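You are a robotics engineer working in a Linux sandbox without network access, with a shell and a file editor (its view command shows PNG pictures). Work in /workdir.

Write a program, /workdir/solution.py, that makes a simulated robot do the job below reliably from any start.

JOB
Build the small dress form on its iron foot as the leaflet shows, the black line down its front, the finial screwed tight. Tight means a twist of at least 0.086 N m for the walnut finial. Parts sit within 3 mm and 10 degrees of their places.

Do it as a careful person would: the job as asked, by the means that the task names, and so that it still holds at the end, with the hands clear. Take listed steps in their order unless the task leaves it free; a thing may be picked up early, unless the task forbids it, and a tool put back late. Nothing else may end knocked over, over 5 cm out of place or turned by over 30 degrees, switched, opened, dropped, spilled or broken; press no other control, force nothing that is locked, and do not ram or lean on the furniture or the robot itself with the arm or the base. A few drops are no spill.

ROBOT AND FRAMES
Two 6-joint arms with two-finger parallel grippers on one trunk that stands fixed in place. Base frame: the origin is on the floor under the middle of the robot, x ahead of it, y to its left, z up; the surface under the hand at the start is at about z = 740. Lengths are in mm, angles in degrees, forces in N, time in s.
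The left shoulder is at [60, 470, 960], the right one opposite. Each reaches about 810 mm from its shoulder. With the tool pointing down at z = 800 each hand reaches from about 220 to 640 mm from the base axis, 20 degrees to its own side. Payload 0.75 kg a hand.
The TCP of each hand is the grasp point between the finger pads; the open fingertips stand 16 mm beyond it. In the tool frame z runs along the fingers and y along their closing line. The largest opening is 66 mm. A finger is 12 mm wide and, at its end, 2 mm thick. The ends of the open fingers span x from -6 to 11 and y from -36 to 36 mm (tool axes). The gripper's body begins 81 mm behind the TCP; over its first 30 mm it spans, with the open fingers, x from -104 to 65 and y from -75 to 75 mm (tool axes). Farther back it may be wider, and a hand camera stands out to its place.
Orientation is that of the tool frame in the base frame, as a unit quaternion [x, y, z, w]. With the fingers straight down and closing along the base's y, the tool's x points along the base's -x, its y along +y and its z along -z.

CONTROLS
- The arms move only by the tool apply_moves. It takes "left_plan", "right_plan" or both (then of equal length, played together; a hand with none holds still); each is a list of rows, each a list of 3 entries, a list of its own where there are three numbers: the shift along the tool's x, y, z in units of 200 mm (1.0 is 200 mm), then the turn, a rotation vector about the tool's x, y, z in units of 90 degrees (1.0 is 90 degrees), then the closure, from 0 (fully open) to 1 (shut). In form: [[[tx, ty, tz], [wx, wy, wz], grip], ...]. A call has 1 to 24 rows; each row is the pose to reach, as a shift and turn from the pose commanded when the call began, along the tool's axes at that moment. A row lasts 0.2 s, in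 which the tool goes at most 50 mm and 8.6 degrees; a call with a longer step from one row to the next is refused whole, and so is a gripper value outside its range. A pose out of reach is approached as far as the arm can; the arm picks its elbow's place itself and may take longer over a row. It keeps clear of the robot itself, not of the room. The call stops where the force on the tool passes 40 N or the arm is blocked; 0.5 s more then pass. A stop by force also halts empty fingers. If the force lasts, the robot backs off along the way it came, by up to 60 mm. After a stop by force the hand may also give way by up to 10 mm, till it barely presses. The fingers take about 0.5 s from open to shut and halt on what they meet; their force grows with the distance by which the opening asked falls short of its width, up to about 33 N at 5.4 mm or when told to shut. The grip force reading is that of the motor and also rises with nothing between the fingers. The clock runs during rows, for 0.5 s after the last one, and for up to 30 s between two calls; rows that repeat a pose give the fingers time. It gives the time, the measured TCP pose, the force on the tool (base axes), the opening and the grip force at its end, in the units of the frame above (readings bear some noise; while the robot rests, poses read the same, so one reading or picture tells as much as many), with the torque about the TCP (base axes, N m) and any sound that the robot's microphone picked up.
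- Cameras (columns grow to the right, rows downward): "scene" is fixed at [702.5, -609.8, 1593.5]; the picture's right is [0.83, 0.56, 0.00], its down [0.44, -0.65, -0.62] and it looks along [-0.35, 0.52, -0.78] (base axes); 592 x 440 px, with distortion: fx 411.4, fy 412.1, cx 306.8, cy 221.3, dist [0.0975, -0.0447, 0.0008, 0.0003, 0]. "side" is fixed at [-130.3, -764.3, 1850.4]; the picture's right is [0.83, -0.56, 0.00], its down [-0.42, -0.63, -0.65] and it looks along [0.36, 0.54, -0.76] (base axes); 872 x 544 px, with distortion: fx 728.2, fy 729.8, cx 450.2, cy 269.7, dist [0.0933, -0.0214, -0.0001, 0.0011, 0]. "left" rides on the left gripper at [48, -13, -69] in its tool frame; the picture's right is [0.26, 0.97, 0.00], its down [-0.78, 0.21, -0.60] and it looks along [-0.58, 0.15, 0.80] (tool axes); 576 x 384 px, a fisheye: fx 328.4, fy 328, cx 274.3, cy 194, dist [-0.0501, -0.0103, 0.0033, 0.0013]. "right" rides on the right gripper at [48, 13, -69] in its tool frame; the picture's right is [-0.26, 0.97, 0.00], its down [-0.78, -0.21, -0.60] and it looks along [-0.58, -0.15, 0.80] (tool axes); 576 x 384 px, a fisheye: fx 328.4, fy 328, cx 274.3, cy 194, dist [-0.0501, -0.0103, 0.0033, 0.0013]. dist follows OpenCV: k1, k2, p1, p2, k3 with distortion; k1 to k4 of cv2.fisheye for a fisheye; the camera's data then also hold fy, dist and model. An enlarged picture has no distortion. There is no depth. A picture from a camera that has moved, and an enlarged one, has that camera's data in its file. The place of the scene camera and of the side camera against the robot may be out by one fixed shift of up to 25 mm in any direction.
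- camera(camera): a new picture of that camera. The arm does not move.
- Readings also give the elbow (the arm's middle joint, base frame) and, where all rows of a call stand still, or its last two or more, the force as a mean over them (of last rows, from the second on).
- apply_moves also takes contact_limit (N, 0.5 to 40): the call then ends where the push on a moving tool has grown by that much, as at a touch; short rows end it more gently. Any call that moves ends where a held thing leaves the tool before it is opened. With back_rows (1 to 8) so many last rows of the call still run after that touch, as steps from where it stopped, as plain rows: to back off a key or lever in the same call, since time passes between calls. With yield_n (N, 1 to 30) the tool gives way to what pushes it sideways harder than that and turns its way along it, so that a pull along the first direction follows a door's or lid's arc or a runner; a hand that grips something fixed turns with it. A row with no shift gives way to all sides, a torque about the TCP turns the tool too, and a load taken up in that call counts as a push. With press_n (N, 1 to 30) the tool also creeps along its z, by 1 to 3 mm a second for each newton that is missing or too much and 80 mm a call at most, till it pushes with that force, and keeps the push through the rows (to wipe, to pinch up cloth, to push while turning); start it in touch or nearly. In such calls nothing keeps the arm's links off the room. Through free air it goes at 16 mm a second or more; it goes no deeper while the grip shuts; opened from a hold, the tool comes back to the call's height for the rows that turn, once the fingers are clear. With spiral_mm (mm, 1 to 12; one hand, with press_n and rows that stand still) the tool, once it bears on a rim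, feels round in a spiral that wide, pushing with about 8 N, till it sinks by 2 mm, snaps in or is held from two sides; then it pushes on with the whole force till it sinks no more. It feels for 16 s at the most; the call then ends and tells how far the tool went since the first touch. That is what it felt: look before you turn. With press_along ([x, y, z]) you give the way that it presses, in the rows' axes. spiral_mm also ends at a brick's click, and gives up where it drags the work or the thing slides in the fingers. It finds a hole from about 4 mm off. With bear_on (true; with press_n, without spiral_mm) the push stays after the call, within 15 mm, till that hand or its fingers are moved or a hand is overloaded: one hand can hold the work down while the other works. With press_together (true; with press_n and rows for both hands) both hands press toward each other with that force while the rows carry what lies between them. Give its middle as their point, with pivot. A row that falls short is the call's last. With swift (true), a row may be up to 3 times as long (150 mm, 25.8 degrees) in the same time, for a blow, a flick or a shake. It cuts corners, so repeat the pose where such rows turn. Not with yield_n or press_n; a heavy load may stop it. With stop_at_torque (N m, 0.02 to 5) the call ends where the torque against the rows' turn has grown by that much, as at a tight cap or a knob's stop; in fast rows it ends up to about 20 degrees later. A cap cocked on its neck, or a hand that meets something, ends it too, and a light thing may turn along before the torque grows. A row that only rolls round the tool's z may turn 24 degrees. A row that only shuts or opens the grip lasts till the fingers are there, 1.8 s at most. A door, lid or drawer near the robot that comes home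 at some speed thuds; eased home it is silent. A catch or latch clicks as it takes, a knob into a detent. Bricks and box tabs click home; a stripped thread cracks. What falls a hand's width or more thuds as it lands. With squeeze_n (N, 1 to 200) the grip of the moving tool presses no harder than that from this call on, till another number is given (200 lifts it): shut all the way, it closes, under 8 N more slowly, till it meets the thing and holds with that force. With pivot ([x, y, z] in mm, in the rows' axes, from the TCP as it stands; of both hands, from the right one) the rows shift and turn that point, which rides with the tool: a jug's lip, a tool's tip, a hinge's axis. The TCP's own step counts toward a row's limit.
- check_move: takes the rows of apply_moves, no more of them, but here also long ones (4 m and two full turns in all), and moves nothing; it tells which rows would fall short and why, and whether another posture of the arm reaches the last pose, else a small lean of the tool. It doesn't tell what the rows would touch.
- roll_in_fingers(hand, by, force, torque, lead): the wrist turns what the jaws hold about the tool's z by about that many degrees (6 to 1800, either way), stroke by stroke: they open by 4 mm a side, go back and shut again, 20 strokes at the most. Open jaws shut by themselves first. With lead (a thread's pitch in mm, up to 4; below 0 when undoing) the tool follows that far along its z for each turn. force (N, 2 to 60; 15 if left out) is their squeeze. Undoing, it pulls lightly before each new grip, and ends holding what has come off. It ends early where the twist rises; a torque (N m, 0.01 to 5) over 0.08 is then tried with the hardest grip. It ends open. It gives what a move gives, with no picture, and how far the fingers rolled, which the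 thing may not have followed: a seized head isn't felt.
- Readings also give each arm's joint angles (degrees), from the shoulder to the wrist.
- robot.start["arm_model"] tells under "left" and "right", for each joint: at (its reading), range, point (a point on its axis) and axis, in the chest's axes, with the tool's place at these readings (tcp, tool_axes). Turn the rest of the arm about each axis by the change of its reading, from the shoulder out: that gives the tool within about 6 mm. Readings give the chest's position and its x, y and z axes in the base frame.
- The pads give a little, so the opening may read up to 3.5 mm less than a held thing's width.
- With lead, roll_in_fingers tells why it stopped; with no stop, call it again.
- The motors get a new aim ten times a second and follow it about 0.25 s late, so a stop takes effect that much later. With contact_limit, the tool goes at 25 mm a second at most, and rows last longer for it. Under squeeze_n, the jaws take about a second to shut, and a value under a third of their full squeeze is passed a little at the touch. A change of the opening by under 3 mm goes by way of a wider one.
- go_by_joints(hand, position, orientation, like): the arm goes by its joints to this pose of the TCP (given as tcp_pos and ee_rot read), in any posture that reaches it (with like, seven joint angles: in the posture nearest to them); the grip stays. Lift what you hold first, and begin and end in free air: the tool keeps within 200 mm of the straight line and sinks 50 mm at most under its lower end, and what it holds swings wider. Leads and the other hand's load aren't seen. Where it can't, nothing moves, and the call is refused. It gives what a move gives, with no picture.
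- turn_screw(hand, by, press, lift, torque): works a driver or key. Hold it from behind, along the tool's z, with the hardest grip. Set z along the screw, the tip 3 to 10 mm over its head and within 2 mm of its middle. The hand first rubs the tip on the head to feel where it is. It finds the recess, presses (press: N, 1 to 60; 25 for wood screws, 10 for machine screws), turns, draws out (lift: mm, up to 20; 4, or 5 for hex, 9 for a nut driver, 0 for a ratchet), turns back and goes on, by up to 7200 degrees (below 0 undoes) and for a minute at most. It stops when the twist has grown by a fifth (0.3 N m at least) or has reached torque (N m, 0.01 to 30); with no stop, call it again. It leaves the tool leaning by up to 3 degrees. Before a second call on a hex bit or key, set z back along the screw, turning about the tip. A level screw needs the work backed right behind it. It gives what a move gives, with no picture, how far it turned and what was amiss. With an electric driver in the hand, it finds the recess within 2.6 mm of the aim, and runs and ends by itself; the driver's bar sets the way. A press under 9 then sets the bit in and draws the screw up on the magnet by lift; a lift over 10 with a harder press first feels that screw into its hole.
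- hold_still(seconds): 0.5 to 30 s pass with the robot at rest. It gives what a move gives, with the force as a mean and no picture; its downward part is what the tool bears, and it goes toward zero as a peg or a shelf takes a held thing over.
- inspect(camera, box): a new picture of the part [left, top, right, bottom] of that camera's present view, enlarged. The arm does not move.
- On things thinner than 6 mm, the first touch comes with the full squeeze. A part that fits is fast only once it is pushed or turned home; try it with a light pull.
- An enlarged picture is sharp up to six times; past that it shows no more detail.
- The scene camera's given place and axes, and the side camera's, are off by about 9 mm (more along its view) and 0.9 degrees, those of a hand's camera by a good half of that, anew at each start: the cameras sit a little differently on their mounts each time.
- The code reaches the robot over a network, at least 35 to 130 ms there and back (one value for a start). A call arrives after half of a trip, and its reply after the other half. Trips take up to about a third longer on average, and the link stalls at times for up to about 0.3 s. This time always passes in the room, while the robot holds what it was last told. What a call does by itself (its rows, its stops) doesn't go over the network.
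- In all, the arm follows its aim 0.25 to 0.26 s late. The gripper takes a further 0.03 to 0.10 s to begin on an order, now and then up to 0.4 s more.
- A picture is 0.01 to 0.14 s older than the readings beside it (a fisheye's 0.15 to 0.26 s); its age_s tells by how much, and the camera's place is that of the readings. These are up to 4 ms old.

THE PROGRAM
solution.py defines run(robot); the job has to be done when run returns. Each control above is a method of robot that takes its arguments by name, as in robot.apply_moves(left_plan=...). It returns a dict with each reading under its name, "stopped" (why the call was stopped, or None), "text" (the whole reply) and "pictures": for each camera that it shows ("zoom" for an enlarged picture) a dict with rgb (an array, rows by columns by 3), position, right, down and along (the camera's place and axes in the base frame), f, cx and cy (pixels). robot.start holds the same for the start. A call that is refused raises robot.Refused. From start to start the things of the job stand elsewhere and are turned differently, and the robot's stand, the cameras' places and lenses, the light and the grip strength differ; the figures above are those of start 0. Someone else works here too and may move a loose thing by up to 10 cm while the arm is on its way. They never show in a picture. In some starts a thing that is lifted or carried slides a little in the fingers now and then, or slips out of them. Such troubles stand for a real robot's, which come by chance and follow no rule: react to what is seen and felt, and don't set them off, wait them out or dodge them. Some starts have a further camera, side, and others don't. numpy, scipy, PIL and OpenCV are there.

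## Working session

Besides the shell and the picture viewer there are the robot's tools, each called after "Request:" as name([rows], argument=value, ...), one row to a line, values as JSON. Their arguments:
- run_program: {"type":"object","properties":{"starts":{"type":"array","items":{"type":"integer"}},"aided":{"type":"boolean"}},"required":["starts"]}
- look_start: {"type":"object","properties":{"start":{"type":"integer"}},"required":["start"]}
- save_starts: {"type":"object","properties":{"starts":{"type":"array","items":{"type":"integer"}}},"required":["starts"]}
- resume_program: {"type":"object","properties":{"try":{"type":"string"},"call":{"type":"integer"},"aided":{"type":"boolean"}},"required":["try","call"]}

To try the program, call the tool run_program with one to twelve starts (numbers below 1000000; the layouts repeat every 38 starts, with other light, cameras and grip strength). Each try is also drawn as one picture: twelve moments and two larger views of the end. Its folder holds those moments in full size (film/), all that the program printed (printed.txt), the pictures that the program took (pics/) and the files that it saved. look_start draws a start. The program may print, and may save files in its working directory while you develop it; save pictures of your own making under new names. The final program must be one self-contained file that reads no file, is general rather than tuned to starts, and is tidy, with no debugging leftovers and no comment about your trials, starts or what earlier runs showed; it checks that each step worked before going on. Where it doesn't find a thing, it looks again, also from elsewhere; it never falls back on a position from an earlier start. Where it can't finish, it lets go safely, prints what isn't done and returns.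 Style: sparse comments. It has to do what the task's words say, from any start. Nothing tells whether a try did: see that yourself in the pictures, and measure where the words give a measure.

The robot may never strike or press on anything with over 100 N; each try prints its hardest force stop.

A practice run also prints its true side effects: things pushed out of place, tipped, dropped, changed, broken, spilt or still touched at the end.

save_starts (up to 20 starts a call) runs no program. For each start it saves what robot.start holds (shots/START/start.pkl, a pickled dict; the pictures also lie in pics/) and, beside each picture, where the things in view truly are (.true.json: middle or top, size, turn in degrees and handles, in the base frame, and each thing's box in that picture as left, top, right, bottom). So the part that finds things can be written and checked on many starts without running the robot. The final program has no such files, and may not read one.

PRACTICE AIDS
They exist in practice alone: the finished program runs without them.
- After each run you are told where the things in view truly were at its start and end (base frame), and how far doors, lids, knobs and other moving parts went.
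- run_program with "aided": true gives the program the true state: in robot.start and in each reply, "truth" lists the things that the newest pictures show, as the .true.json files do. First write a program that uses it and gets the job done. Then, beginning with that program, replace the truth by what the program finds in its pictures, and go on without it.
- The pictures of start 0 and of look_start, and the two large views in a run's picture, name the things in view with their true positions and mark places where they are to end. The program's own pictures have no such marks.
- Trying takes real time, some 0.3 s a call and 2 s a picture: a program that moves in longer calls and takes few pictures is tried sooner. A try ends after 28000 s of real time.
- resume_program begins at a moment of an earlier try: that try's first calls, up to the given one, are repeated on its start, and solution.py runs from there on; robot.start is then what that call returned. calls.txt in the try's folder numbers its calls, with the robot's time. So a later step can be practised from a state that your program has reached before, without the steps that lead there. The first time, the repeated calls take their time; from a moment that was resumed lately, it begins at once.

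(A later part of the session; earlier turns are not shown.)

```bash
cd /workdir; ls runs runs/003*/ runs/003*/pics | head -60; cat runs/003*/printed.txt
```

```text
runs:
002_start0
003_start0

runs/003_start0/:
calls.txt
film
film.png
pics
printed.txt
solution.py

runs/003_start0/pics:
000_left.json
000_left.png
000_right.json
000_right.png
000_scene.json
000_scene.png
000_side.json
000_side.png
061_left.json
061_left.png
062_right.json
062_right.png
063_scene.json
063_scene.png
064_side.json
064_side.png
065_zoom.json
065_zoom.png
066_zoom.json
066_zoom.png
067_zoom.json
067_zoom.png
068_zoom.json
068_zoom.png
069_zoom.json
069_zoom.png
/workdir/runs/003_start0 ['Refused', 'start']
start 0.0 [352.4, -294.5, 987.2] [-0.57  0.92  0.11] [31.0, -1.1, 0.0, 105.4, 0.0, 76.8, 30.8] [0.1, 0.0, 0.5] None
1.5800995826721191 time: 0.8
left_tcp_pos: [340.9, 91.7, 1021.4]
left_ee_rot: [0.004, 1.0, 0.008, -0.006]
left_wrist_force: [0.8, -0.4, 0.1]
left_mean force: [0.57, -0.51, 0.08]
left_wrist_torque: [0.01, -0.01, -0.04]
left_width: 66.0
left_grip_force: 0.1
left_joint angles: [53.4, 23.8, 0.0, 64.1, 0.1, 93.3, 53.0]
left_elbow: [164.8, 329.1, 1210.0]
right_tcp_pos: [352.4, -294.5, 987.2]
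right_ee_rot: [-0.001, 1.0, -0.005, -0.008]
right_wrist_force: [-0.3, 0.5, 0.1]
right_mean force: [0.25, -0.26, -0.2]
right_wrist_torque: [-0.02, -0.03, 0.03]
right_width: 66.0
right_grip_force: 0.0
right_joint angles: [31.0, -1.1, 0.0, 105.4, 0.0, 76.8, 30.8]
right_elbow: [106.0, -442.1, 1260.9]
right joints allow a turn about the tool's z of: [140.0, -200.0]
chest position: [0.1, 0.1, 960.0]
chest axes: [[1.0, 0.0, 0.0], [0.0, 1.0, 0.0], [0.0, 0.0, 1.0]] ['stopped', 'text', 'time', 'left_tcp_pos', 'left_ee_rot', 'left_wrist_force', 'left_mean force', 'left_wrist_torque', 'left_width', 'left_grip_force', 'left_joint angles', 'left_elbow', 'right_tcp_pos', 'right_ee_rot', 'right_wrist_force', 'right_mean force', 'right_wrist_torque', 'right_width', 'right_grip_force', 'right_joint angles', 'right_elbow', "right joints allow a turn about the tool's z of", 'chest position', 'chest axes', 'truth', 'pictures'] []
zero 0.8 [352.4, -294.5, 987.2] [-0.57  0.92  0.11] [31.0, -1.1, 0.0, 105.4, 0.0, 76.8, 30.8] [-0.3, 0.5, 0.1] None
0 1 1.08 1.5 [352.4, -294.6, 987.2] [-0.57  0.92  0.11] [31.0, -1.1, 0.0, 105.4, 0.0, 76.8, 30.8] [1.1, 0.8, -0.2] None
0 1 2.07 2.3 [351.9, -294.8, 986.7] [-0.57  1.03  0.11] [31.0, -1.1, 0.0, 105.5, 0.0, 76.8, 30.8] [1.6, 1.5, 0.0] None
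0 1 2.07 3.0 [350.5, -295.6, 984.5] [-0.8   1.26  0.11] [31.0, -1.1, 0.0, 105.9, 0.0, 76.7, 30.8] [1.4, 0.7, -0.6] None
0 1 2.07 3.8 [349.3, -295.4, 985.7] [-0.69  1.15  0.11] [31.1, -1.3, 0.0, 106.0, 0.0, 76.7, 31.0] [1.7, 1.4, -0.2] None
0 1 1.72 4.6 [347.5, -295.3, 985.6] [-0.69  1.26  0.11] [31.3, -1.6, 0.0, 106.3, 0.0, 76.7, 31.1] [1.8, 0.5, 1.7] None
0 1 1.01 5.3 [345.9, -295.5, 985.7] [-0.8   1.15  0.11] [31.4, -1.8, 0.0, 106.6, 0.0, 76.7, 31.2] [2.0, 0.6, 0.0] None
0 1 3.22 6.1 [345.0, -295.0, 985.7] [-0.8   1.15  0.11] [31.6, -1.9, 0.0, 106.7, 0.0, 76.7, 31.4] [2.5, 0.4, 0.7] None
0 1 1.59 6.8 [343.2, -295.9, 985.7] [-0.8   1.26  0.11] [31.6, -2.2, 0.0, 107.1, 0.0, 76.7, 31.4] [2.0, 0.4, 1.0] None
0 -1 1.20 7.6 [343.1, -295.9, 985.7] [-0.8   1.26  0.11] [31.6, -2.3, 0.0, 107.1, 0.0, 76.7, 31.4] [0.7, 1.1, 0.2] None
0 -1 1.64 8.4 [343.1, -295.9, 985.8] [-0.8   1.26  0.11] [31.6, -2.3, 0.0, 107.1, 0.0, 76.7, 31.4] [0.4, 1.1, -0.2] None
0 -1 1.59 9.2 [343.4, -295.6, 986.2] [-0.69  1.26  0.11] [31.6, -2.3, 0.0, 107.0, 0.0, 76.7, 31.4] [-1.2, -1.6, -1.1] None
0 -1 1.98 9.9 [343.7, -295.4, 986.4] [-0.69  1.15  0.11] [31.6, -2.3, 0.0, 106.9, 0.0, 76.7, 31.4] [-1.9, -1.5, -0.1] None
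0 -1 1.24 10.7 [345.0, -294.7, 986.3] [-0.69  1.15  0.11] [31.6, -2.0, 0.0, 106.6, 0.0, 76.7, 31.4] [-1.9, -1.4, -0.2] None
0 -1 2.11 11.4 [346.8, -294.9, 986.3] [-0.69  1.15  0.11] [31.4, -1.8, 0.0, 106.4, 0.0, 76.7, 31.3] [-1.8, -1.2, 0.4] None
0 -1 1.05 12.2 [348.6, -293.7, 986.6] [-0.57  1.03  0.11] [31.4, -1.5, 0.0, 106.0, 0.0, 76.7, 31.2] [-1.0, -0.7, -0.8] None
0 -1 1.20 13.0 [350.3, -294.0, 986.4] [-0.57  1.03  0.11] [31.2, -1.2, 0.0, 105.7, 0.0, 76.7, 31.1] [-2.2, -1.2, -0.4] None
1 1 1.51 13.7 [350.5, -293.9, 986.2] [-0.69  1.03  0.11] [31.2, -1.1, 0.0, 105.6, 0.0, 76.7, 31.1] [-1.8, -0.9, 0.0] None
1 1 1.24 14.5 [351.8, -293.1, 987.0] [-0.57  1.03  0.11] [31.2, -0.9, 0.0, 105.3, 0.0, 76.8, 31.1] [-1.8, -1.5, -0.4] None
1 1 1.24 15.2 [352.3, -292.8, 987.7] [-0.57  1.03  0.11] [31.2, -0.9, 0.0, 105.1, 0.0, 77.0, 31.1] [-0.5, -1.2, -0.4] None
1 1 1.28 16.0 [352.2, -291.4, 987.5] [-0.57  1.03  0.11] [31.4, -0.8, 0.0, 105.0, 0.0, 77.0, 31.3] [-1.5, -1.7, -0.9] None
1 1 3.16 16.7 [351.6, -290.3, 987.2] [-0.57  1.03  0.11] [31.6, -0.7, 0.0, 104.9, 0.0, 77.0, 31.4] [-1.4, -0.9, -0.7] None
1 1 0.93 17.5 [352.3, -288.4, 986.8] [-0.57  1.03  0.23] [31.9, -0.4, 0.0, 104.6, 0.0, 77.0, 31.6] [-2.6, -1.6, -1.6] None
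1 1 1.40 18.2 [351.9, -287.3, 986.5] [-0.69  1.03  0.23] [32.1, -0.3, 0.0, 104.6, 0.0, 77.0, 31.9] [-1.5, -1.0, -0.8] None
1 1 1.43 19.0 [351.8, -285.9, 987.0] [-0.57  1.03  0.11] [32.3, -0.3, 0.0, 104.4, 0.0, 77.0, 32.1] [-2.2, -1.2, -1.4] None
1 -1 1.55 19.8 [351.9, -285.8, 987.1] [-0.57  0.92  0.11] [32.3, -0.3, 0.0, 104.4, 0.0, 77.0, 32.1] [-1.0, -1.2, -1.5] None
1 -1 1.85 20.5 [351.7, -285.9, 987.3] [-0.57  1.03  0.11] [32.3, -0.3, 0.0, 104.4, 0.0, 77.1, 32.1] [-1.2, -0.3, -0.7] None
1 -1 1.18 21.3 [351.8, -285.8, 987.3] [-0.57  1.03  0.11] [32.3, -0.3, 0.0, 104.4, 0.0, 77.1, 32.1] [-0.6, -0.2, 0.3] None
1 -1 2.30 22.0 [352.2, -286.7, 987.3] [-0.57  1.03  0.11] [32.1, -0.3, 0.0, 104.4, 0.0, 77.1, 31.9] [-0.7, 0.5, 0.3] None
1 -1 1.04 22.8 [353.0, -287.5, 987.4] [-0.57  1.03  0.23] [31.9, -0.3, 0.0, 104.4, 0.0, 77.1, 31.7] [0.6, 1.6, 0.3] None
1 -1 1.75 23.5 [353.1, -288.7, 986.7] [-0.69  1.03  0.23] [31.7, -0.3, 0.0, 104.5, 0.0, 77.0, 31.5] [1.1, 1.0, 0.8] None
1 -1 1.08 24.3 [353.5, -290.7, 986.1] [-0.69  1.15  0.11] [31.4, -0.3, 0.0, 104.6, 0.0, 77.0, 31.2] [0.4, 1.6, 0.4] None
1 -1 1.30 25.0 [353.7, -292.1, 985.3] [-0.69  1.15  0.11] [31.2, -0.3, 0.0, 104.8, 0.0, 76.9, 31.1] [1.6, 0.7, 0.1] None
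2 1 1.34 25.8 [353.3, -292.6, 984.1] [-0.8   1.26  0.11] [31.2, -0.3, 0.0, 105.1, 0.0, 76.8, 31.0] [1.4, 0.8, 0.2] None
2 1 2.46 26.6 [353.6, -292.7, 983.7] [-0.69  1.15  0.11] [31.1, -0.3, 0.0, 105.2, 0.0, 76.6, 31.0] [1.4, 1.7, 0.4] None
2 1 1.87 27.3 [352.9, -293.2, 981.6] [-0.8   1.26  0.11] [31.1, -0.3, 0.0, 105.6, 0.0, 76.3, 31.0] [2.0, 2.2, 0.2] None
2 1 0.99 28.1 [352.8, -293.2, 980.5] [-0.69  1.15  0.11] [31.1, -0.3, 0.0, 105.8, 0.0, 75.9, 31.0] [1.6, 1.2, -0.8] None
2 1 1.58 28.8 [352.9, -293.0, 979.6] [-0.69  1.15  0.11] [31.1, -0.3, 0.0, 106.0, 0.0, 75.6, 31.0] [1.2, 0.4, 0.1] None
2 1 0.96 29.6 [352.9, -293.4, 978.7] [-0.57  1.03  0.11] [31.1, -0.3, 0.0, 106.2, 0.0, 75.3, 31.0] [1.7, 0.9, 0.8] None
2 1 1.35 30.3 [353.0, -293.4, 978.2] [-0.46  0.92  0.11] [31.1, -0.3, 0.0, 106.3, 0.0, 75.1, 31.0] [1.0, 0.9, 0.8] None
2 1 1.58 31.1 [352.7, -293.4, 976.5] [-0.46  0.92  0.11] [31.1, -0.3, 0.0, 106.6, 0.0, 74.8, 31.0] [0.9, 0.5, 1.1] None
2 -1 1.01 31.8 [352.4, -293.7, 975.6] [-0.57  1.03  0.11] [31.1, -0.4, 0.0, 106.8, 0.0, 74.8, 31.0] [0.2, 1.1, -0.2] None
2 -1 2.39 32.6 [351.3, -294.5, 976.1] [-0.8   1.26  0.11] [31.1, -0.4, 0.0, 106.8, 0.0, 75.2, 31.0] [-0.3, -0.5, -0.9] None
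2 -1 1.96 33.3 [351.0, -294.8, 976.6] [-0.92  1.38  0.11] [31.1, -0.4, 0.0, 106.7, 0.0, 75.4, 31.0] [-0.8, -0.1, -1.3] None
2 -1 1.48 34.1 [350.6, -294.6, 977.3] [-0.92  1.49  0.11] [31.1, -0.4, 0.0, 106.5, 0.0, 75.7, 31.0] [-0.8, -0.2, -1.2] None
2 -1 1.81 34.9 [350.5, -294.8, 978.2] [-1.03  1.72  0.11] [31.1, -0.4, 0.0, 106.4, 0.0, 76.0, 30.9] [0.0, 0.5, -1.5] None
2 -1 1.78 35.6 [350.2, -294.9, 979.1] [-1.15  1.83  0.11] [31.1, -0.4, 0.0, 106.2, 0.0, 76.4, 30.9] [-1.1, -0.2, -1.2] None
2 -1 1.56 36.4 [350.7, -294.8, 980.7] [-1.15  1.83  0.11] [31.1, -0.4, 0.0, 105.9, 0.0, 76.6, 30.9] [0.0, -0.1, -1.4] None
2 -1 1.81 37.1 [350.4, -295.0, 981.2] [-1.15  1.95  0.11] [31.1, -0.4, 0.0, 105.8, 0.0, 76.8, 30.9] [0.6, -0.1, -1.6] None
{'stopped': None, 'text': 'right hand would fall short: row 1 (row 1: the arm is stretched; short by 163.0 mm and 0.0 degrees; no clear posture reaches the last pose from here)', 'right hand would fall short': 'row 1 (row 1: the arm is stretched; short by 163.0 mm and 0.0 degrees; no clear posture reaches the last pose from here)', 'truth': [{'name': 'black iron foot', 'centre': [522.0, -60.0, 763.0], 'size': [120.0, 120.0, 29.0], 'yaw': -90.0, 'tilt': 0, 'foot_top_z': [749.0, 778.0]}, {'name': 'walnut column', 'centre': [375.0, 62.0, 781.0], 'size': [27.0, 27.0, 64.0], 'yaw': 30.0, 'tilt': 0, 'foot_top_z': [749.0, 813.0]}, {'name': 'walnut hem plate', 'centre': [406.0, 267.0, 760.0], 'size': [84.0, 53.0, 22.0], 'yaw': 85.0, 'tilt': 0, 'foot_top_z': [749.0, 771.0]}, {'name': 'linen hem section', 'centre': [433.0, -435.0, 765.0], 'size': [88.0, 56.0, 33.0], 'yaw': 43.0, 'tilt': 0, 'foot_top_z': [749.0, 782.0]}, {'name': 'linen hip section', 'centre': [480.0, 83.0, 765.0], 'size': [88.0, 56.0, 33.0], 'yaw': -113.0, 'tilt': 0, 'foot_top_z': [749.0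, 782.0]}, {'name': 'linen belly section', 'centre': [578.0, -378.0, 765.0], 'size': [80.0, 52.0, 33.0], 'yaw': 178.0, 'tilt': 0, 'foot_top_z': [749.0, 782.0]}, {'name': 'linen waist section', 'centre': [315.0, 297.0, 765.0], 'size': [63.0, 44.0, 33.0], 'yaw': 48.0, 'tilt': 0, 'foot_top_z': [749.0, 782.0]}, {'name': 'linen rib section', 'centre': [597.0, -228.0, 765.0], 'size': [72.0, 52.0, 33.0], 'yaw': -24.0, 'tilt': 0, 'foot_top_z': [749.0, 782.0]}, {'name': 'linen bust section', 'centre': [306.0, 53.0, 765.0], 'size': [79.0, 56.0, 33.0], 'yaw': 85.0, 'tilt': 0, 'foot_top_z': [749.0, 782.0]}, {'name': 'linen shoulder section', 'centre': [353.0, -269.0, 765.0], 'size': [90.0, 50.0, 33.0], 'yaw': -22.0, 'tilt': 0, 'foot_top_z': [749.0, 782.0]}, {'name': 'linen neck', 'centre': [551.0, -305.0, 769.0], 'size': [27.0, 27.0, 40.0], 'yaw': 177.0, 'tilt': 0, 'foot_top_z': [749.0, 789.0]}, {'name': 'silver neck ring', 'centre': [373.0, -58.0, 754.0], 'size': [29.0, 29.0, 10.0], 'yaw': -175.0, 'tilt': 0, 'foot_top_z': [749.0, 759.0]}, {'name': 'walnut finial', 'centre': [427.0, -23.0, 761.0], 'size': [26.0, 26.0, 25.0], 'yaw': 56.0, 'tilt': 0, 'foot_top_z': [749.0, 774.0]}, {'name': 'dress form work board', 'centre': [462.0, -60.0, 744.0], 'size': [780.0, 330.0, 9.0], 'yaw': -90.0, 'tilt': 0, 'foot_top_z': [740.0, 749.0]}], 'pictures': {}}
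time: 38.4
left_tcp_pos: [340.8, 91.7, 1021.2]
left_ee_rot: [0.004, 1.0, 0.008, -0.007]
left_wrist_force: [1.0, -0.6, -1.0]
left_wrist_torque: [-0.02, -0.01, 0.03]
left_width: 66.0
left_grip_force: 0.1
left_joint angles: [53.4, 23.8, 0.0, 64.2, 0.1, 93.2, 52.9]
left_elbow: [164.8, 329.1, 1210.0]
right_tcp_pos: [396.1, -205.4, 893.3]
right_ee_rot: [-0.002, 1.0, -0.008, -0.01]
right_wrist_force: [-1.2, -1.8, -0.4]
right_wrist_torque: [-0.03, 0.0, 0.04]
right_width: 66.0
right_grip_force: 0.0
right_joint angles: [38.2, 20.5, 0.0, 94.5, 0.0, 66.4, 37.9]
right_elbow: [186.9, -370.1, 1220.0]
chest position: [0.1, 0.1, 960.0]
chest axes: [[1.0, 0.0, 0.0], [0.0, 1.0, 0.0], [0.0, 0.0, 1.0]]
joints 38.4 [396.1, -205.4, 893.3] [-0.92  1.15  0.23] [38.2, 20.5, 0.0, 94.5, 0.0, 66.4, 37.9] [-1.2, -1.8, -0.4] None
hold 40.9 [396.6, -204.7, 893.4] [-0.8   1.03  0.23] [38.2, 20.6, 0.0, 94.4, 0.0, 66.4, 38.0] [-1.4, -1.3, 0.1] None
it found no way there; nothing moved
taken ['stopped', 'text', 'taken', 'truth', 'pictures'] 1.7657201290130615
taken ['stopped', 'text', 'taken', 'truth', 'pictures'] 2.7166247367858887
taken ['stopped', 'text', 'taken', 'truth', 'pictures'] 1.48331618309021
taken ['stopped', 'text', 'taken', 'truth', 'pictures'] 1.9417619705200195
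3.35 times; it has an f, cx and cy of its own ['stopped', 'text', '3.35 times; it has an f, cx and cy of its own', 'truth', 'pictures'] 1.5404634475708008
3.37 times; it has an f, cx and cy of its own ['stopped', 'text', '3.37 times; it has an f, cx and cy of its own', 'truth', 'pictures'] 2.0318710803985596
1.32 times; it has an f, cx and cy of its own {'position': array([ 348.6, -191. ,  964. ]), 'right': array([ 0.254 ,  0.967 , -0.0182]), 'down': array([ 0.787 , -0.1957,  0.585 ]), 'along': array([ 0.5621, -0.1629, -0.8109]), 'f': 434.4, 'cx': 286.2, 'cy': 323.1, 'age_s': 0.201}
0.41 times; it has an f, cx and cy of its own {'position': array([ 348.6, -191. ,  964. ]), 'right': array([ 0.254 ,  0.967 , -0.0182]), 'down': array([ 0.787 , -0.1957,  0.585 ]), 'along': array([ 0.5621, -0.1629, -0.8108]), 'f': 134.3, 'cx': 287.8, 'cy': 287.8, 'age_s': 0.194}
1.01 times; it has an f, cx and cy of its own {'position': array([ 348.6, -190.9,  964. ]), 'right': array([ 0.254 ,  0.967 , -0.0182]), 'down': array([ 0.787 , -0.1957,  0.585 ]), 'along': array([ 0.5621, -0.1629, -0.8108]), 'f': 330.2, 'cx': -132.4, 'cy': 708.0, 'age_s': 0.188}
```

```bash
cd /workdir && cat > dev/mont.py <<'EOF'
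import sys
from PIL import Image, ImageDraw
def mont(files,out,cols=3,w=576,h=400):
    rows=(len(files)+cols-1)//cols
    W=Image.new('RGB',(w*cols,h*rows))
    for i,f in enumerate(files):
        im=Image.open(f).convert('RGB') if isinstance(f,str) else Image.fromarray(f)
        s=min(w/im.width,h/im.height)
        if abs(s-1)>0.01: im=im.resize((int(im.width*s),int(im.height*s)),Image.LANCZOS)
        ImageDraw.Draw(im).text((3,3),f.split('/')[-1] if isinstance(f,str) else str(i),fill=(255,0,255))
        W.paste(im,((i%cols)*w,(i//cols)*h))
    W.save(out)
if __name__=='__main__':
    cols,w,h=map(int,sys.argv[1:4])
    mont(sys.argv[4:],'/tmp/m.png',cols,w,h)
EOF
python3 dev/mont.py 2 800 540 runs/003_start0/pics/06[2567]*.png
```

```text
(no output)
```

View /tmp/m.png

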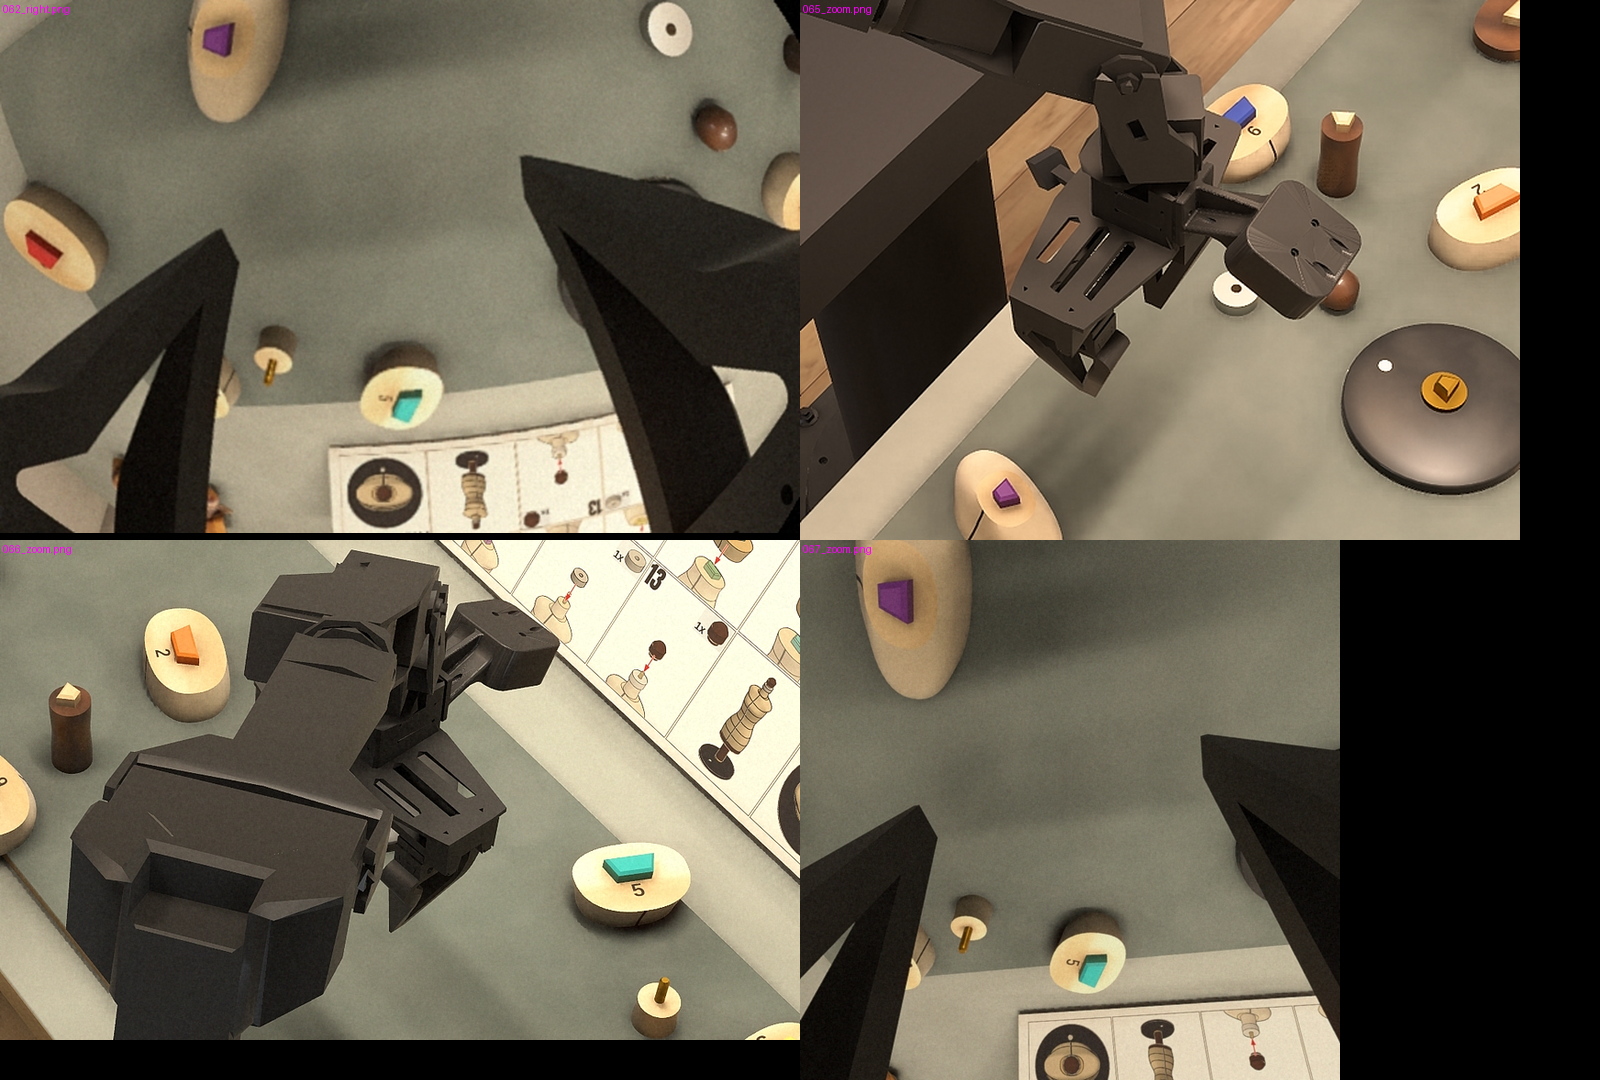

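```bash
cd /workdir && cat > dev/base0.py <<'EOF'
import math, pickle, time
import numpy as np
from scipy.spatial.transform import Rotation as Rot

def pose(R=None, p=(0, 0, 0)):
    T = np.eye(4)
    if R is not None: T[:3, :3] = R
    T[:3, 3] = p
    return T
def rot(v): return Rot.from_rotvec(np.asarray(v, float), degrees=True).as_matrix()
def rotvec(R): return Rot.from_matrix(R[:3, :3]).as_rotvec(degrees=True)
def inv(T): return pose(T[:3, :3].T, -T[:3, :3].T @ T[:3, 3])
def unit(v): return np.asarray(v, float) / np.linalg.norm(v)
def down(yaw, tilt=0):
    """yaw: direction the bracket points to; tilt: fingers lean that way"""
    return rot([0, 0, yaw]) @ rot([0, 180 - tilt, 0])

class Arm:
    def __init__(self, rig, side):
        self.rig, self.side = rig, side
        self.sg = 1 if side == 'right' else -1
        self.sh = np.array([60., -470 * self.sg, 960])
        self.cmd = self.T.copy(); self.grip = 0
    @property
    def T(self):
        r = self.rig.last
        return pose(Rot.from_quat(r[self.side + '_ee_rot']).as_matrix(), r[self.side + '_tcp_pos'])
    def get(self, k): return self.rig.last[self.side + '_' + k]
    def fk(self, q):
        R = rot([0, 0, q[0]])
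        p = self.sh + R @ rot([0, q[1] + 11.24, 0]) @ [0, 0, 305.85]
        R = R @ rot([0, q[1] + q[2], 0]); p = p + R @ [0, 0, 300.]
        R = R @ rot([0, 0, q[3]]) @ rot([0, q[4], 0]) @ rot([0, 0, q[5]])
        return pose(R, p + R @ [0, 0, 199.7])
    def ik(self, T):
        w = T[:3, 3] - 199.7 * T[:3, 2] - self.sh
        d = np.linalg.norm(w); a, b = 305.85, 300.
        if d > 603: return None
        q0 = math.degrees(math.atan2(w[1], w[0]))
        e = math.degrees(math.atan2(math.hypot(w[0], w[1]), w[2]))
        u = e - math.degrees(math.acos((a * a + d * d - b * b) / (2 * a * d)))
        f = e + math.degrees(math.acos((b * b + d * d - a * a) / (2 * b * d)))
        M = (rot([0, 0, q0]) @ rot([0, f, 0])).T @ T[:3, :3]
        return np.r_[q0, u - 11.24, f - u + 11.24, Rot.from_matrix(M).as_euler('ZYZ', degrees=True)]
    def play(self, Ts, grip=None, **kw):
        if grip is not None: self.grip = grip
        for i in range(0, len(Ts), 24):
            rows = []
            for T in Ts[i:i + 24]:
                D = inv(self.cmd) @ T
                rows.append([(D[:3, 3] / 200).tolist(), (rotvec(D) / 90).tolist(), float(self.grip)])
            r = self.rig.call('apply_moves', **{self.side + '_plan': rows}, **kw)
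            self.cmd = T.copy()
            if r['stopped']:
                print('STOP', r['stopped']); self.cmd = self.T.copy(); return r
        return r
    def line(self, T, step=30, turn=8, **kw):
        d = T[:3, 3] - self.cmd[:3, 3]; w = rotvec(T @ inv(self.cmd))
        n = max(1, math.ceil(np.linalg.norm(d) / step), math.ceil(np.linalg.norm(w) / turn))
        return self.play([pose(rot(w * k / n) @ self.cmd[:3, :3], self.cmd[:3, 3] + d * k / n) for k in range(1, n + 1)], **kw)
    def joint(self, T, **kw):
        qa, qb = self.ik(self.cmd), self.ik(T)
        n = 1
        while True:
            Ts = [self.fk(qa + (qb - qa) * k / n) for k in range(n + 1)]
            if all(np.linalg.norm(A[:3, 3] - B[:3, 3]) < 45 and np.linalg.norm(rotvec(inv(A) @ B)) < 8 for A, B in zip(Ts, Ts[1:])): break
            n += 1
        for i in range(1, n + 1, 20): r = self.play(Ts[i:i + 20], **kw)
        return r

class Rig:
    def __init__(self, robot):
        self.robot = robot; self.last = robot.start; self.log = []; self.shots = []
        self.L, self.R = Arm(self, 'left'), Arm(self, 'right')
    def call(self, name, **kw):
        r = getattr(self.robot, name)(**kw)
        if 'time' in r: self.last = r
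        return r
    def zoom(self, cam, box=None, tag=None):
        r = self.robot.inspect(camera=cam, box=[int(v) for v in box]) if box is not None else self.robot.camera(camera=cam)
        p = list(r['pictures'].values())[0]
        self.shots.append(dict(p, cam=cam, tag=tag, box=box, L=self.L.T, R=self.R.T, Lc=self.L.cmd.copy(), Rc=self.R.cmd.copy(), read={k: v for k, v in self.last.items() if k not in ('pictures', 'text')}))
        return p
    def save(self): pickle.dump(self.shots, open('shots.pkl', 'wb'))
    def fixed(self, cam, p, r, tag=None):
        c = self.robot.start['pictures'][cam]; v = np.array(p) - c['position']; z = v @ c['along']
        x, y = v @ c['right'] / z, v @ c['down'] / z; r2 = x * x + y * y; k = 1 + c['dist'][0] * r2 + c['dist'][1] * r2 * r2
        u, w, h = c['cx'] + c['f'] * x * k, c['cy'] + c['f'] * y * k, c['f'] * r / z
        H, W = c['rgb'].shape[:2]
        return self.zoom(cam, [max(0, u - h), max(0, w - h), min(W, u + h), min(H, w + h)], tag)
EOF
cat > dev/e1.py <<'EOF'
P={'foot':(522,-60,765),'column':(375,62,785),'plate':(406,267,760),'hem':(433,-435,765),'hip':(480,83,765),'belly':(578,-378,765),'waist':(315,297,765),'rib':(597,-228,765),'bust':(306,53,765),'shoulder':(353,-269,765),'neck':(551,-305,769),'ring':(373,-58,754),'finial':(427,-23,761)}
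def run(robot):
    g=Rig(robot); t=time.time()
    for a in (g.L,g.R):
        print(a.ik(a.T),a.get('joint angles'))
    park=lambda a: pose(down(0),[330,-520*a.sg,1050])
    for a in (g.L,g.R): a.joint(park(a))
    for n,p in P.items():
        for c in ('scene','side'): g.fixed(c,p,85,n)
    print(time.time()-t)
    for a,names in ((g.R,['hem','belly','neck','rib','shoulder','foot','ring','finial']),(g.L,['waist','plate','hip','column','bust'])):
        cam=np.array([48,13*a.sg,-69.]); al=unit([-.58,-.15*a.sg,.8])
        for n in names:
            p=np.array(P[n],float); az=math.degrees(math.atan2(*(p-a.sh)[1::-1]))
            small=n in('neck','ring','finial')
            for yaw,tilt in ((0,25),(100,0),(-100,0),(165,-25),(50,20),(-50,20)):
                R=down(az+yaw,tilt); d=150 if small else 190
                T=pose(R,p-R@(cam+al*d))
                T[2,3]=max(T[2,3],835 if n in('column','bust','hip','finial','foot') else 810)
                q=a.ik(T)
                if q is None or abs(q[5])>172 or q[4]>124: print('skip',n,yaw,q); continue
                U=a.cmd.copy(); U[2,3]+=40
                if a.ik(U) is not None: a.line(U)
                U=T.copy(); U[2,3]+=40
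                if a.ik(U) is None: continue
                a.joint(U); a.line(T)
                h=85 if small else 125
                v=inv(T)[:3]@np.r_[p,1]-cam; ri=unit([-.26*a.sg,.97,0]); dn=np.cross(al,ri)
                u,w=274+328*(v@ri)/(v@al),194+328*(v@dn)/(v@al)
                g.zoom(a.side,[u-h,max(0,w-h),u+h,min(384,w+h)],n)
        a.joint(park(a))
    g.save(); print(time.time()-t)
EOF
cat dev/base0.py dev/e1.py > solution.py
```

```text
(no output)
```

Request:
run_program(starts=[0])

```text
start 0: the program ran to its end; ended at 471 s after 343 calls; force stops 0; side effects: none; picture: runs/004_start0/film.png
truly, at the start (base frame, mm): black iron foot middle [522.0, -60.0, 763.0], turned -90.0 degrees; walnut column middle [375.0, 62.0, 781.0], turned 30.0 degrees; walnut hem plate middle [406.0, 267.0, 760.0], turned 85.0 degrees; linen hem section middle [433.0, -435.0, 765.0], turned 43.0 degrees; linen hip section middle [480.0, 83.0, 765.0], turned -113.0 degrees; linen belly section middle [578.0, -378.0, 765.0], turned 178.0 degrees; linen waist section middle [315.0, 297.0, 765.0], turned 48.0 degrees; linen rib section middle [597.0, -228.0, 765.0], turned -24.0 degrees; linen bust section middle [306.0, 53.0, 765.0], turned 85.0 degrees; linen shoulder section middle [353.0, -269.0, 765.0], turned -22.0 degrees; linen neck middle [551.0, -305.0, 769.0], turned 177.0 degrees; silver neck ring middle [373.0, -58.0, 754.0], turned -175.0 degrees; walnut finial middle [427.0, -23.0, 761.0], turned 56.0 degrees; dress form work board middle [462.0, -60.0, 744.0], turned -90.0 degrees
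truly, at the end (base frame, mm): black iron foot middle [522.0, -60.0, 763.0], turned -90.0 degrees; walnut column middle [375.0, 62.0, 781.0], turned 30.0 degrees; walnut hem plate middle [406.0, 267.0, 760.0], turned 85.0 degrees; linen hem section middle [433.0, -435.0, 765.0], turned 43.0 degrees; linen hip section middle [480.0, 83.0, 765.0], turned -113.0 degrees; linen belly section middle [578.0, -378.0, 765.0], turned 178.0 degrees; linen waist section middle [315.0, 297.0, 765.0], turned 48.0 degrees; linen rib section middle [597.0, -228.0, 765.0], turned -24.0 degrees; linen bust section middle [306.0, 53.0, 765.0], turned 85.0 degrees; linen shoulder section middle [353.0, -269.0, 765.0], turned -22.0 degrees; linen neck middle [551.0, -305.0, 769.0], turned 177.0 degrees; silver neck ring middle [373.0, -58.0, 754.0], turned -175.0 degrees; walnut finial middle [427.0, -23.0, 761.0], turned 56.0 degrees
[-5.33896162e+01  2.38241546e+01  6.41305211e+01 -2.49555148e-02
  9.33515687e+01 -5.30470175e+01] [53.4, 23.8, 0.0, 64.1, 0.1, 93.4, 53.0]
[ 3.09843135e+01 -1.05109225e+00  1.05363420e+02 -2.08983199e-02
  7.67685037e+01  3.08746972e+01] [31.0, -1.1, 0.0, 105.4, 0.0, 76.8, 30.8]
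49.70280432701111
skip rib -100 None
skip foot 100 None
skip foot -100 None
skip hip 100 None
1109.3866527080536
```

```bash
cd /workdir; cat runs/004*/printed.txt | cut -c1-200; python3 dev/mont.py 9 220 220 $(ls runs/004_start0/pics/*zoom.png | tail -n +27)
```

```text
[-5.33896162e+01  2.38241546e+01  6.41305211e+01 -2.49555148e-02
  9.33515687e+01 -5.30470175e+01] [53.4, 23.8, 0.0, 64.1, 0.1, 93.4, 53.0]
[ 3.09843135e+01 -1.05109225e+00  1.05363420e+02 -2.08983199e-02
  7.67685037e+01  3.08746972e+01] [31.0, -1.1, 0.0, 105.4, 0.0, 76.8, 30.8]
49.70280432701111
skip rib -100 None
skip foot 100 None
skip foot -100 None
skip hip 100 None
1109.3866527080536
```

View /tmp/m.png

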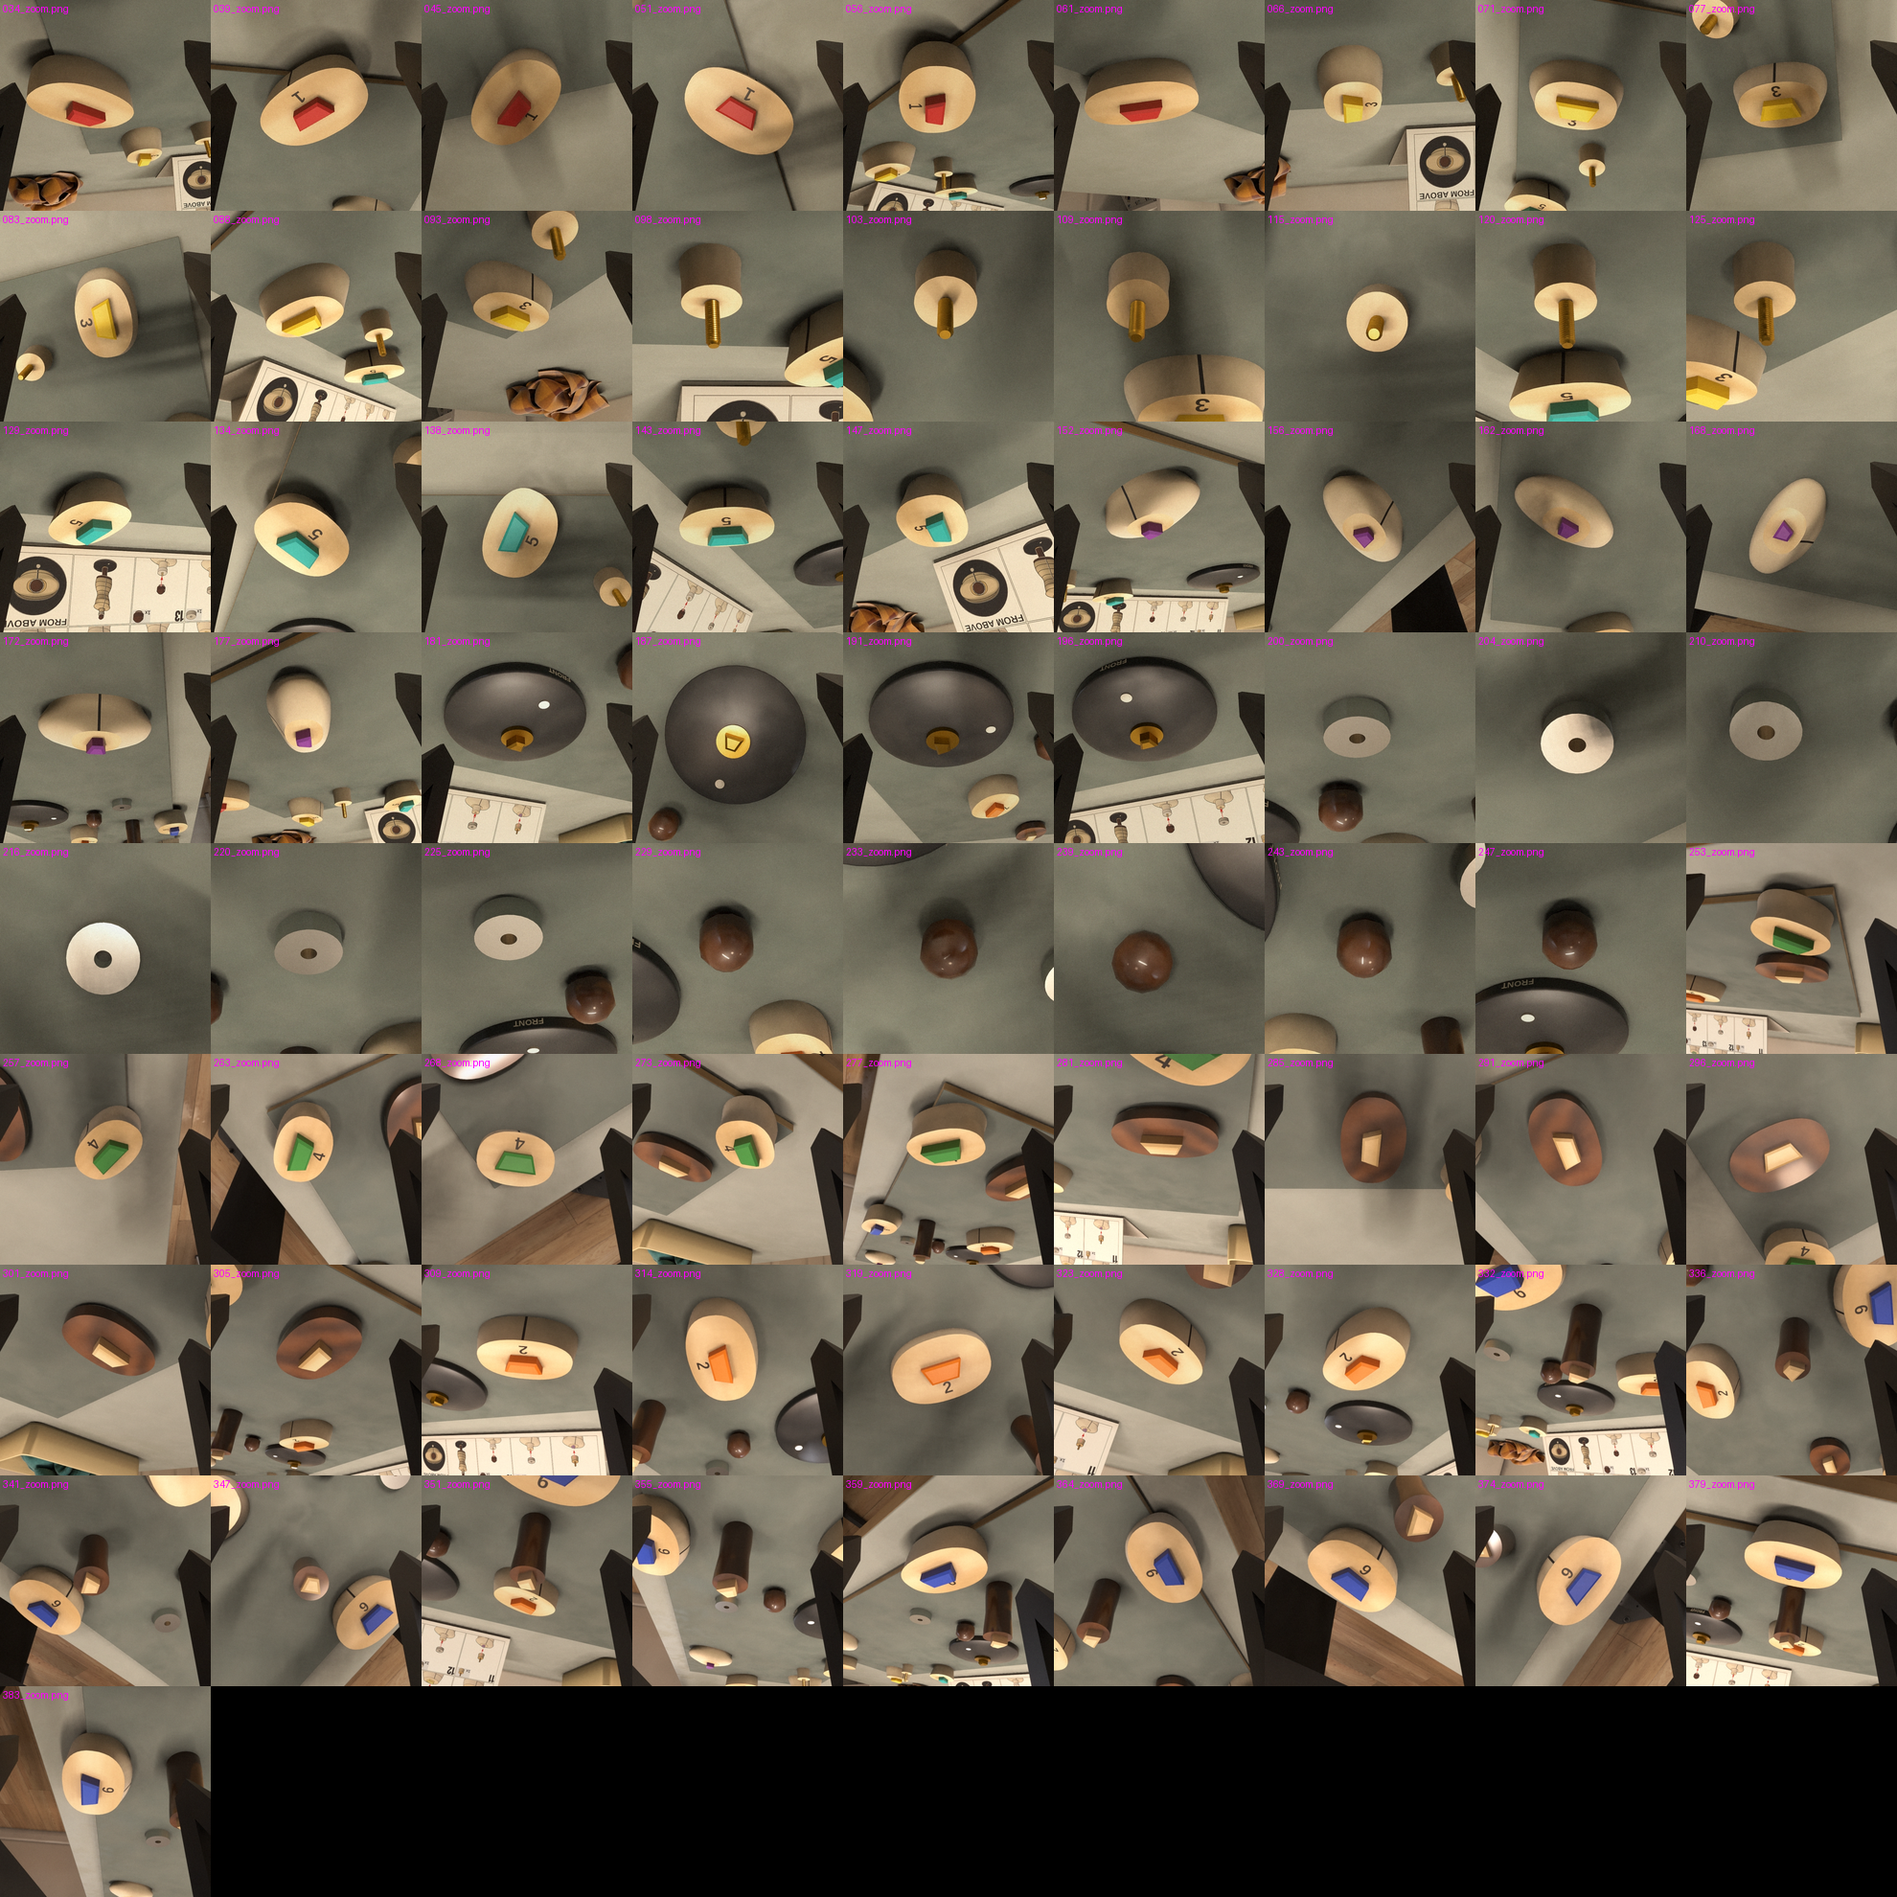

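```bash
cd /workdir && cat > dev/e2.py <<'EOF'
def run(robot):
    g=Rig(robot); t0=time.time(); a=g.R
    def show(tag):
        print(tag,round(time.time()-t0,1),g.last['time'],a.get('tcp_pos'),np.round(a.cmd[:3,3],1),a.get('wrist_force'),a.get('width'),a.get('grip_force'),g.last['stopped'])
    print(t0)
    R=down(41,28)
    tip=lambda p: pose(R,np.array(p,float)-R@[2,0,13])
    a.joint(tip([522,-60,830])); show('above')
    g.zoom('right',[100,20,450,370],'above')
    T=tip([522,-60,790]); a.line(T); show('low')
    e=T[:3,3]-a.T[:3,3]
    r=a.line(tip([522+e[0],-60+e[1],755]),step=3,contact_limit=4); show('touch'); print(r['text'])
    a.play([a.cmd]*2,grip=1); show('shut')
    g.zoom('right',[100,20,450,370],'shut'); g.fixed('scene',[522,-60,780],90)
    for k in range(3):
        T=a.cmd.copy(); T[:3,3]+=[-25,-30,0]; a.line(T,step=8); show('drag')
    g.zoom('right',[100,20,450,370],'drag'); g.fixed('scene',[450,-150,780],90)
    for k in range(3):
        T=a.cmd.copy(); T[2,3]+=12; a.line(T,step=8); show('lift')
    g.fixed('scene',[450,-150,780],90)
    T=a.cmd.copy(); T[2,3]-=36; a.line(T,step=4); show('down')
    a.play([a.cmd]*2,grip=0); show('open')
    T=a.cmd.copy(); T[2,3]+=100; a.line(T); show('up')
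    g.call('hold_still',seconds=10); show('hold')
    g.save()
EOF
cat dev/base0.py dev/e2.py > solution.py
```

```text
(no output)
```

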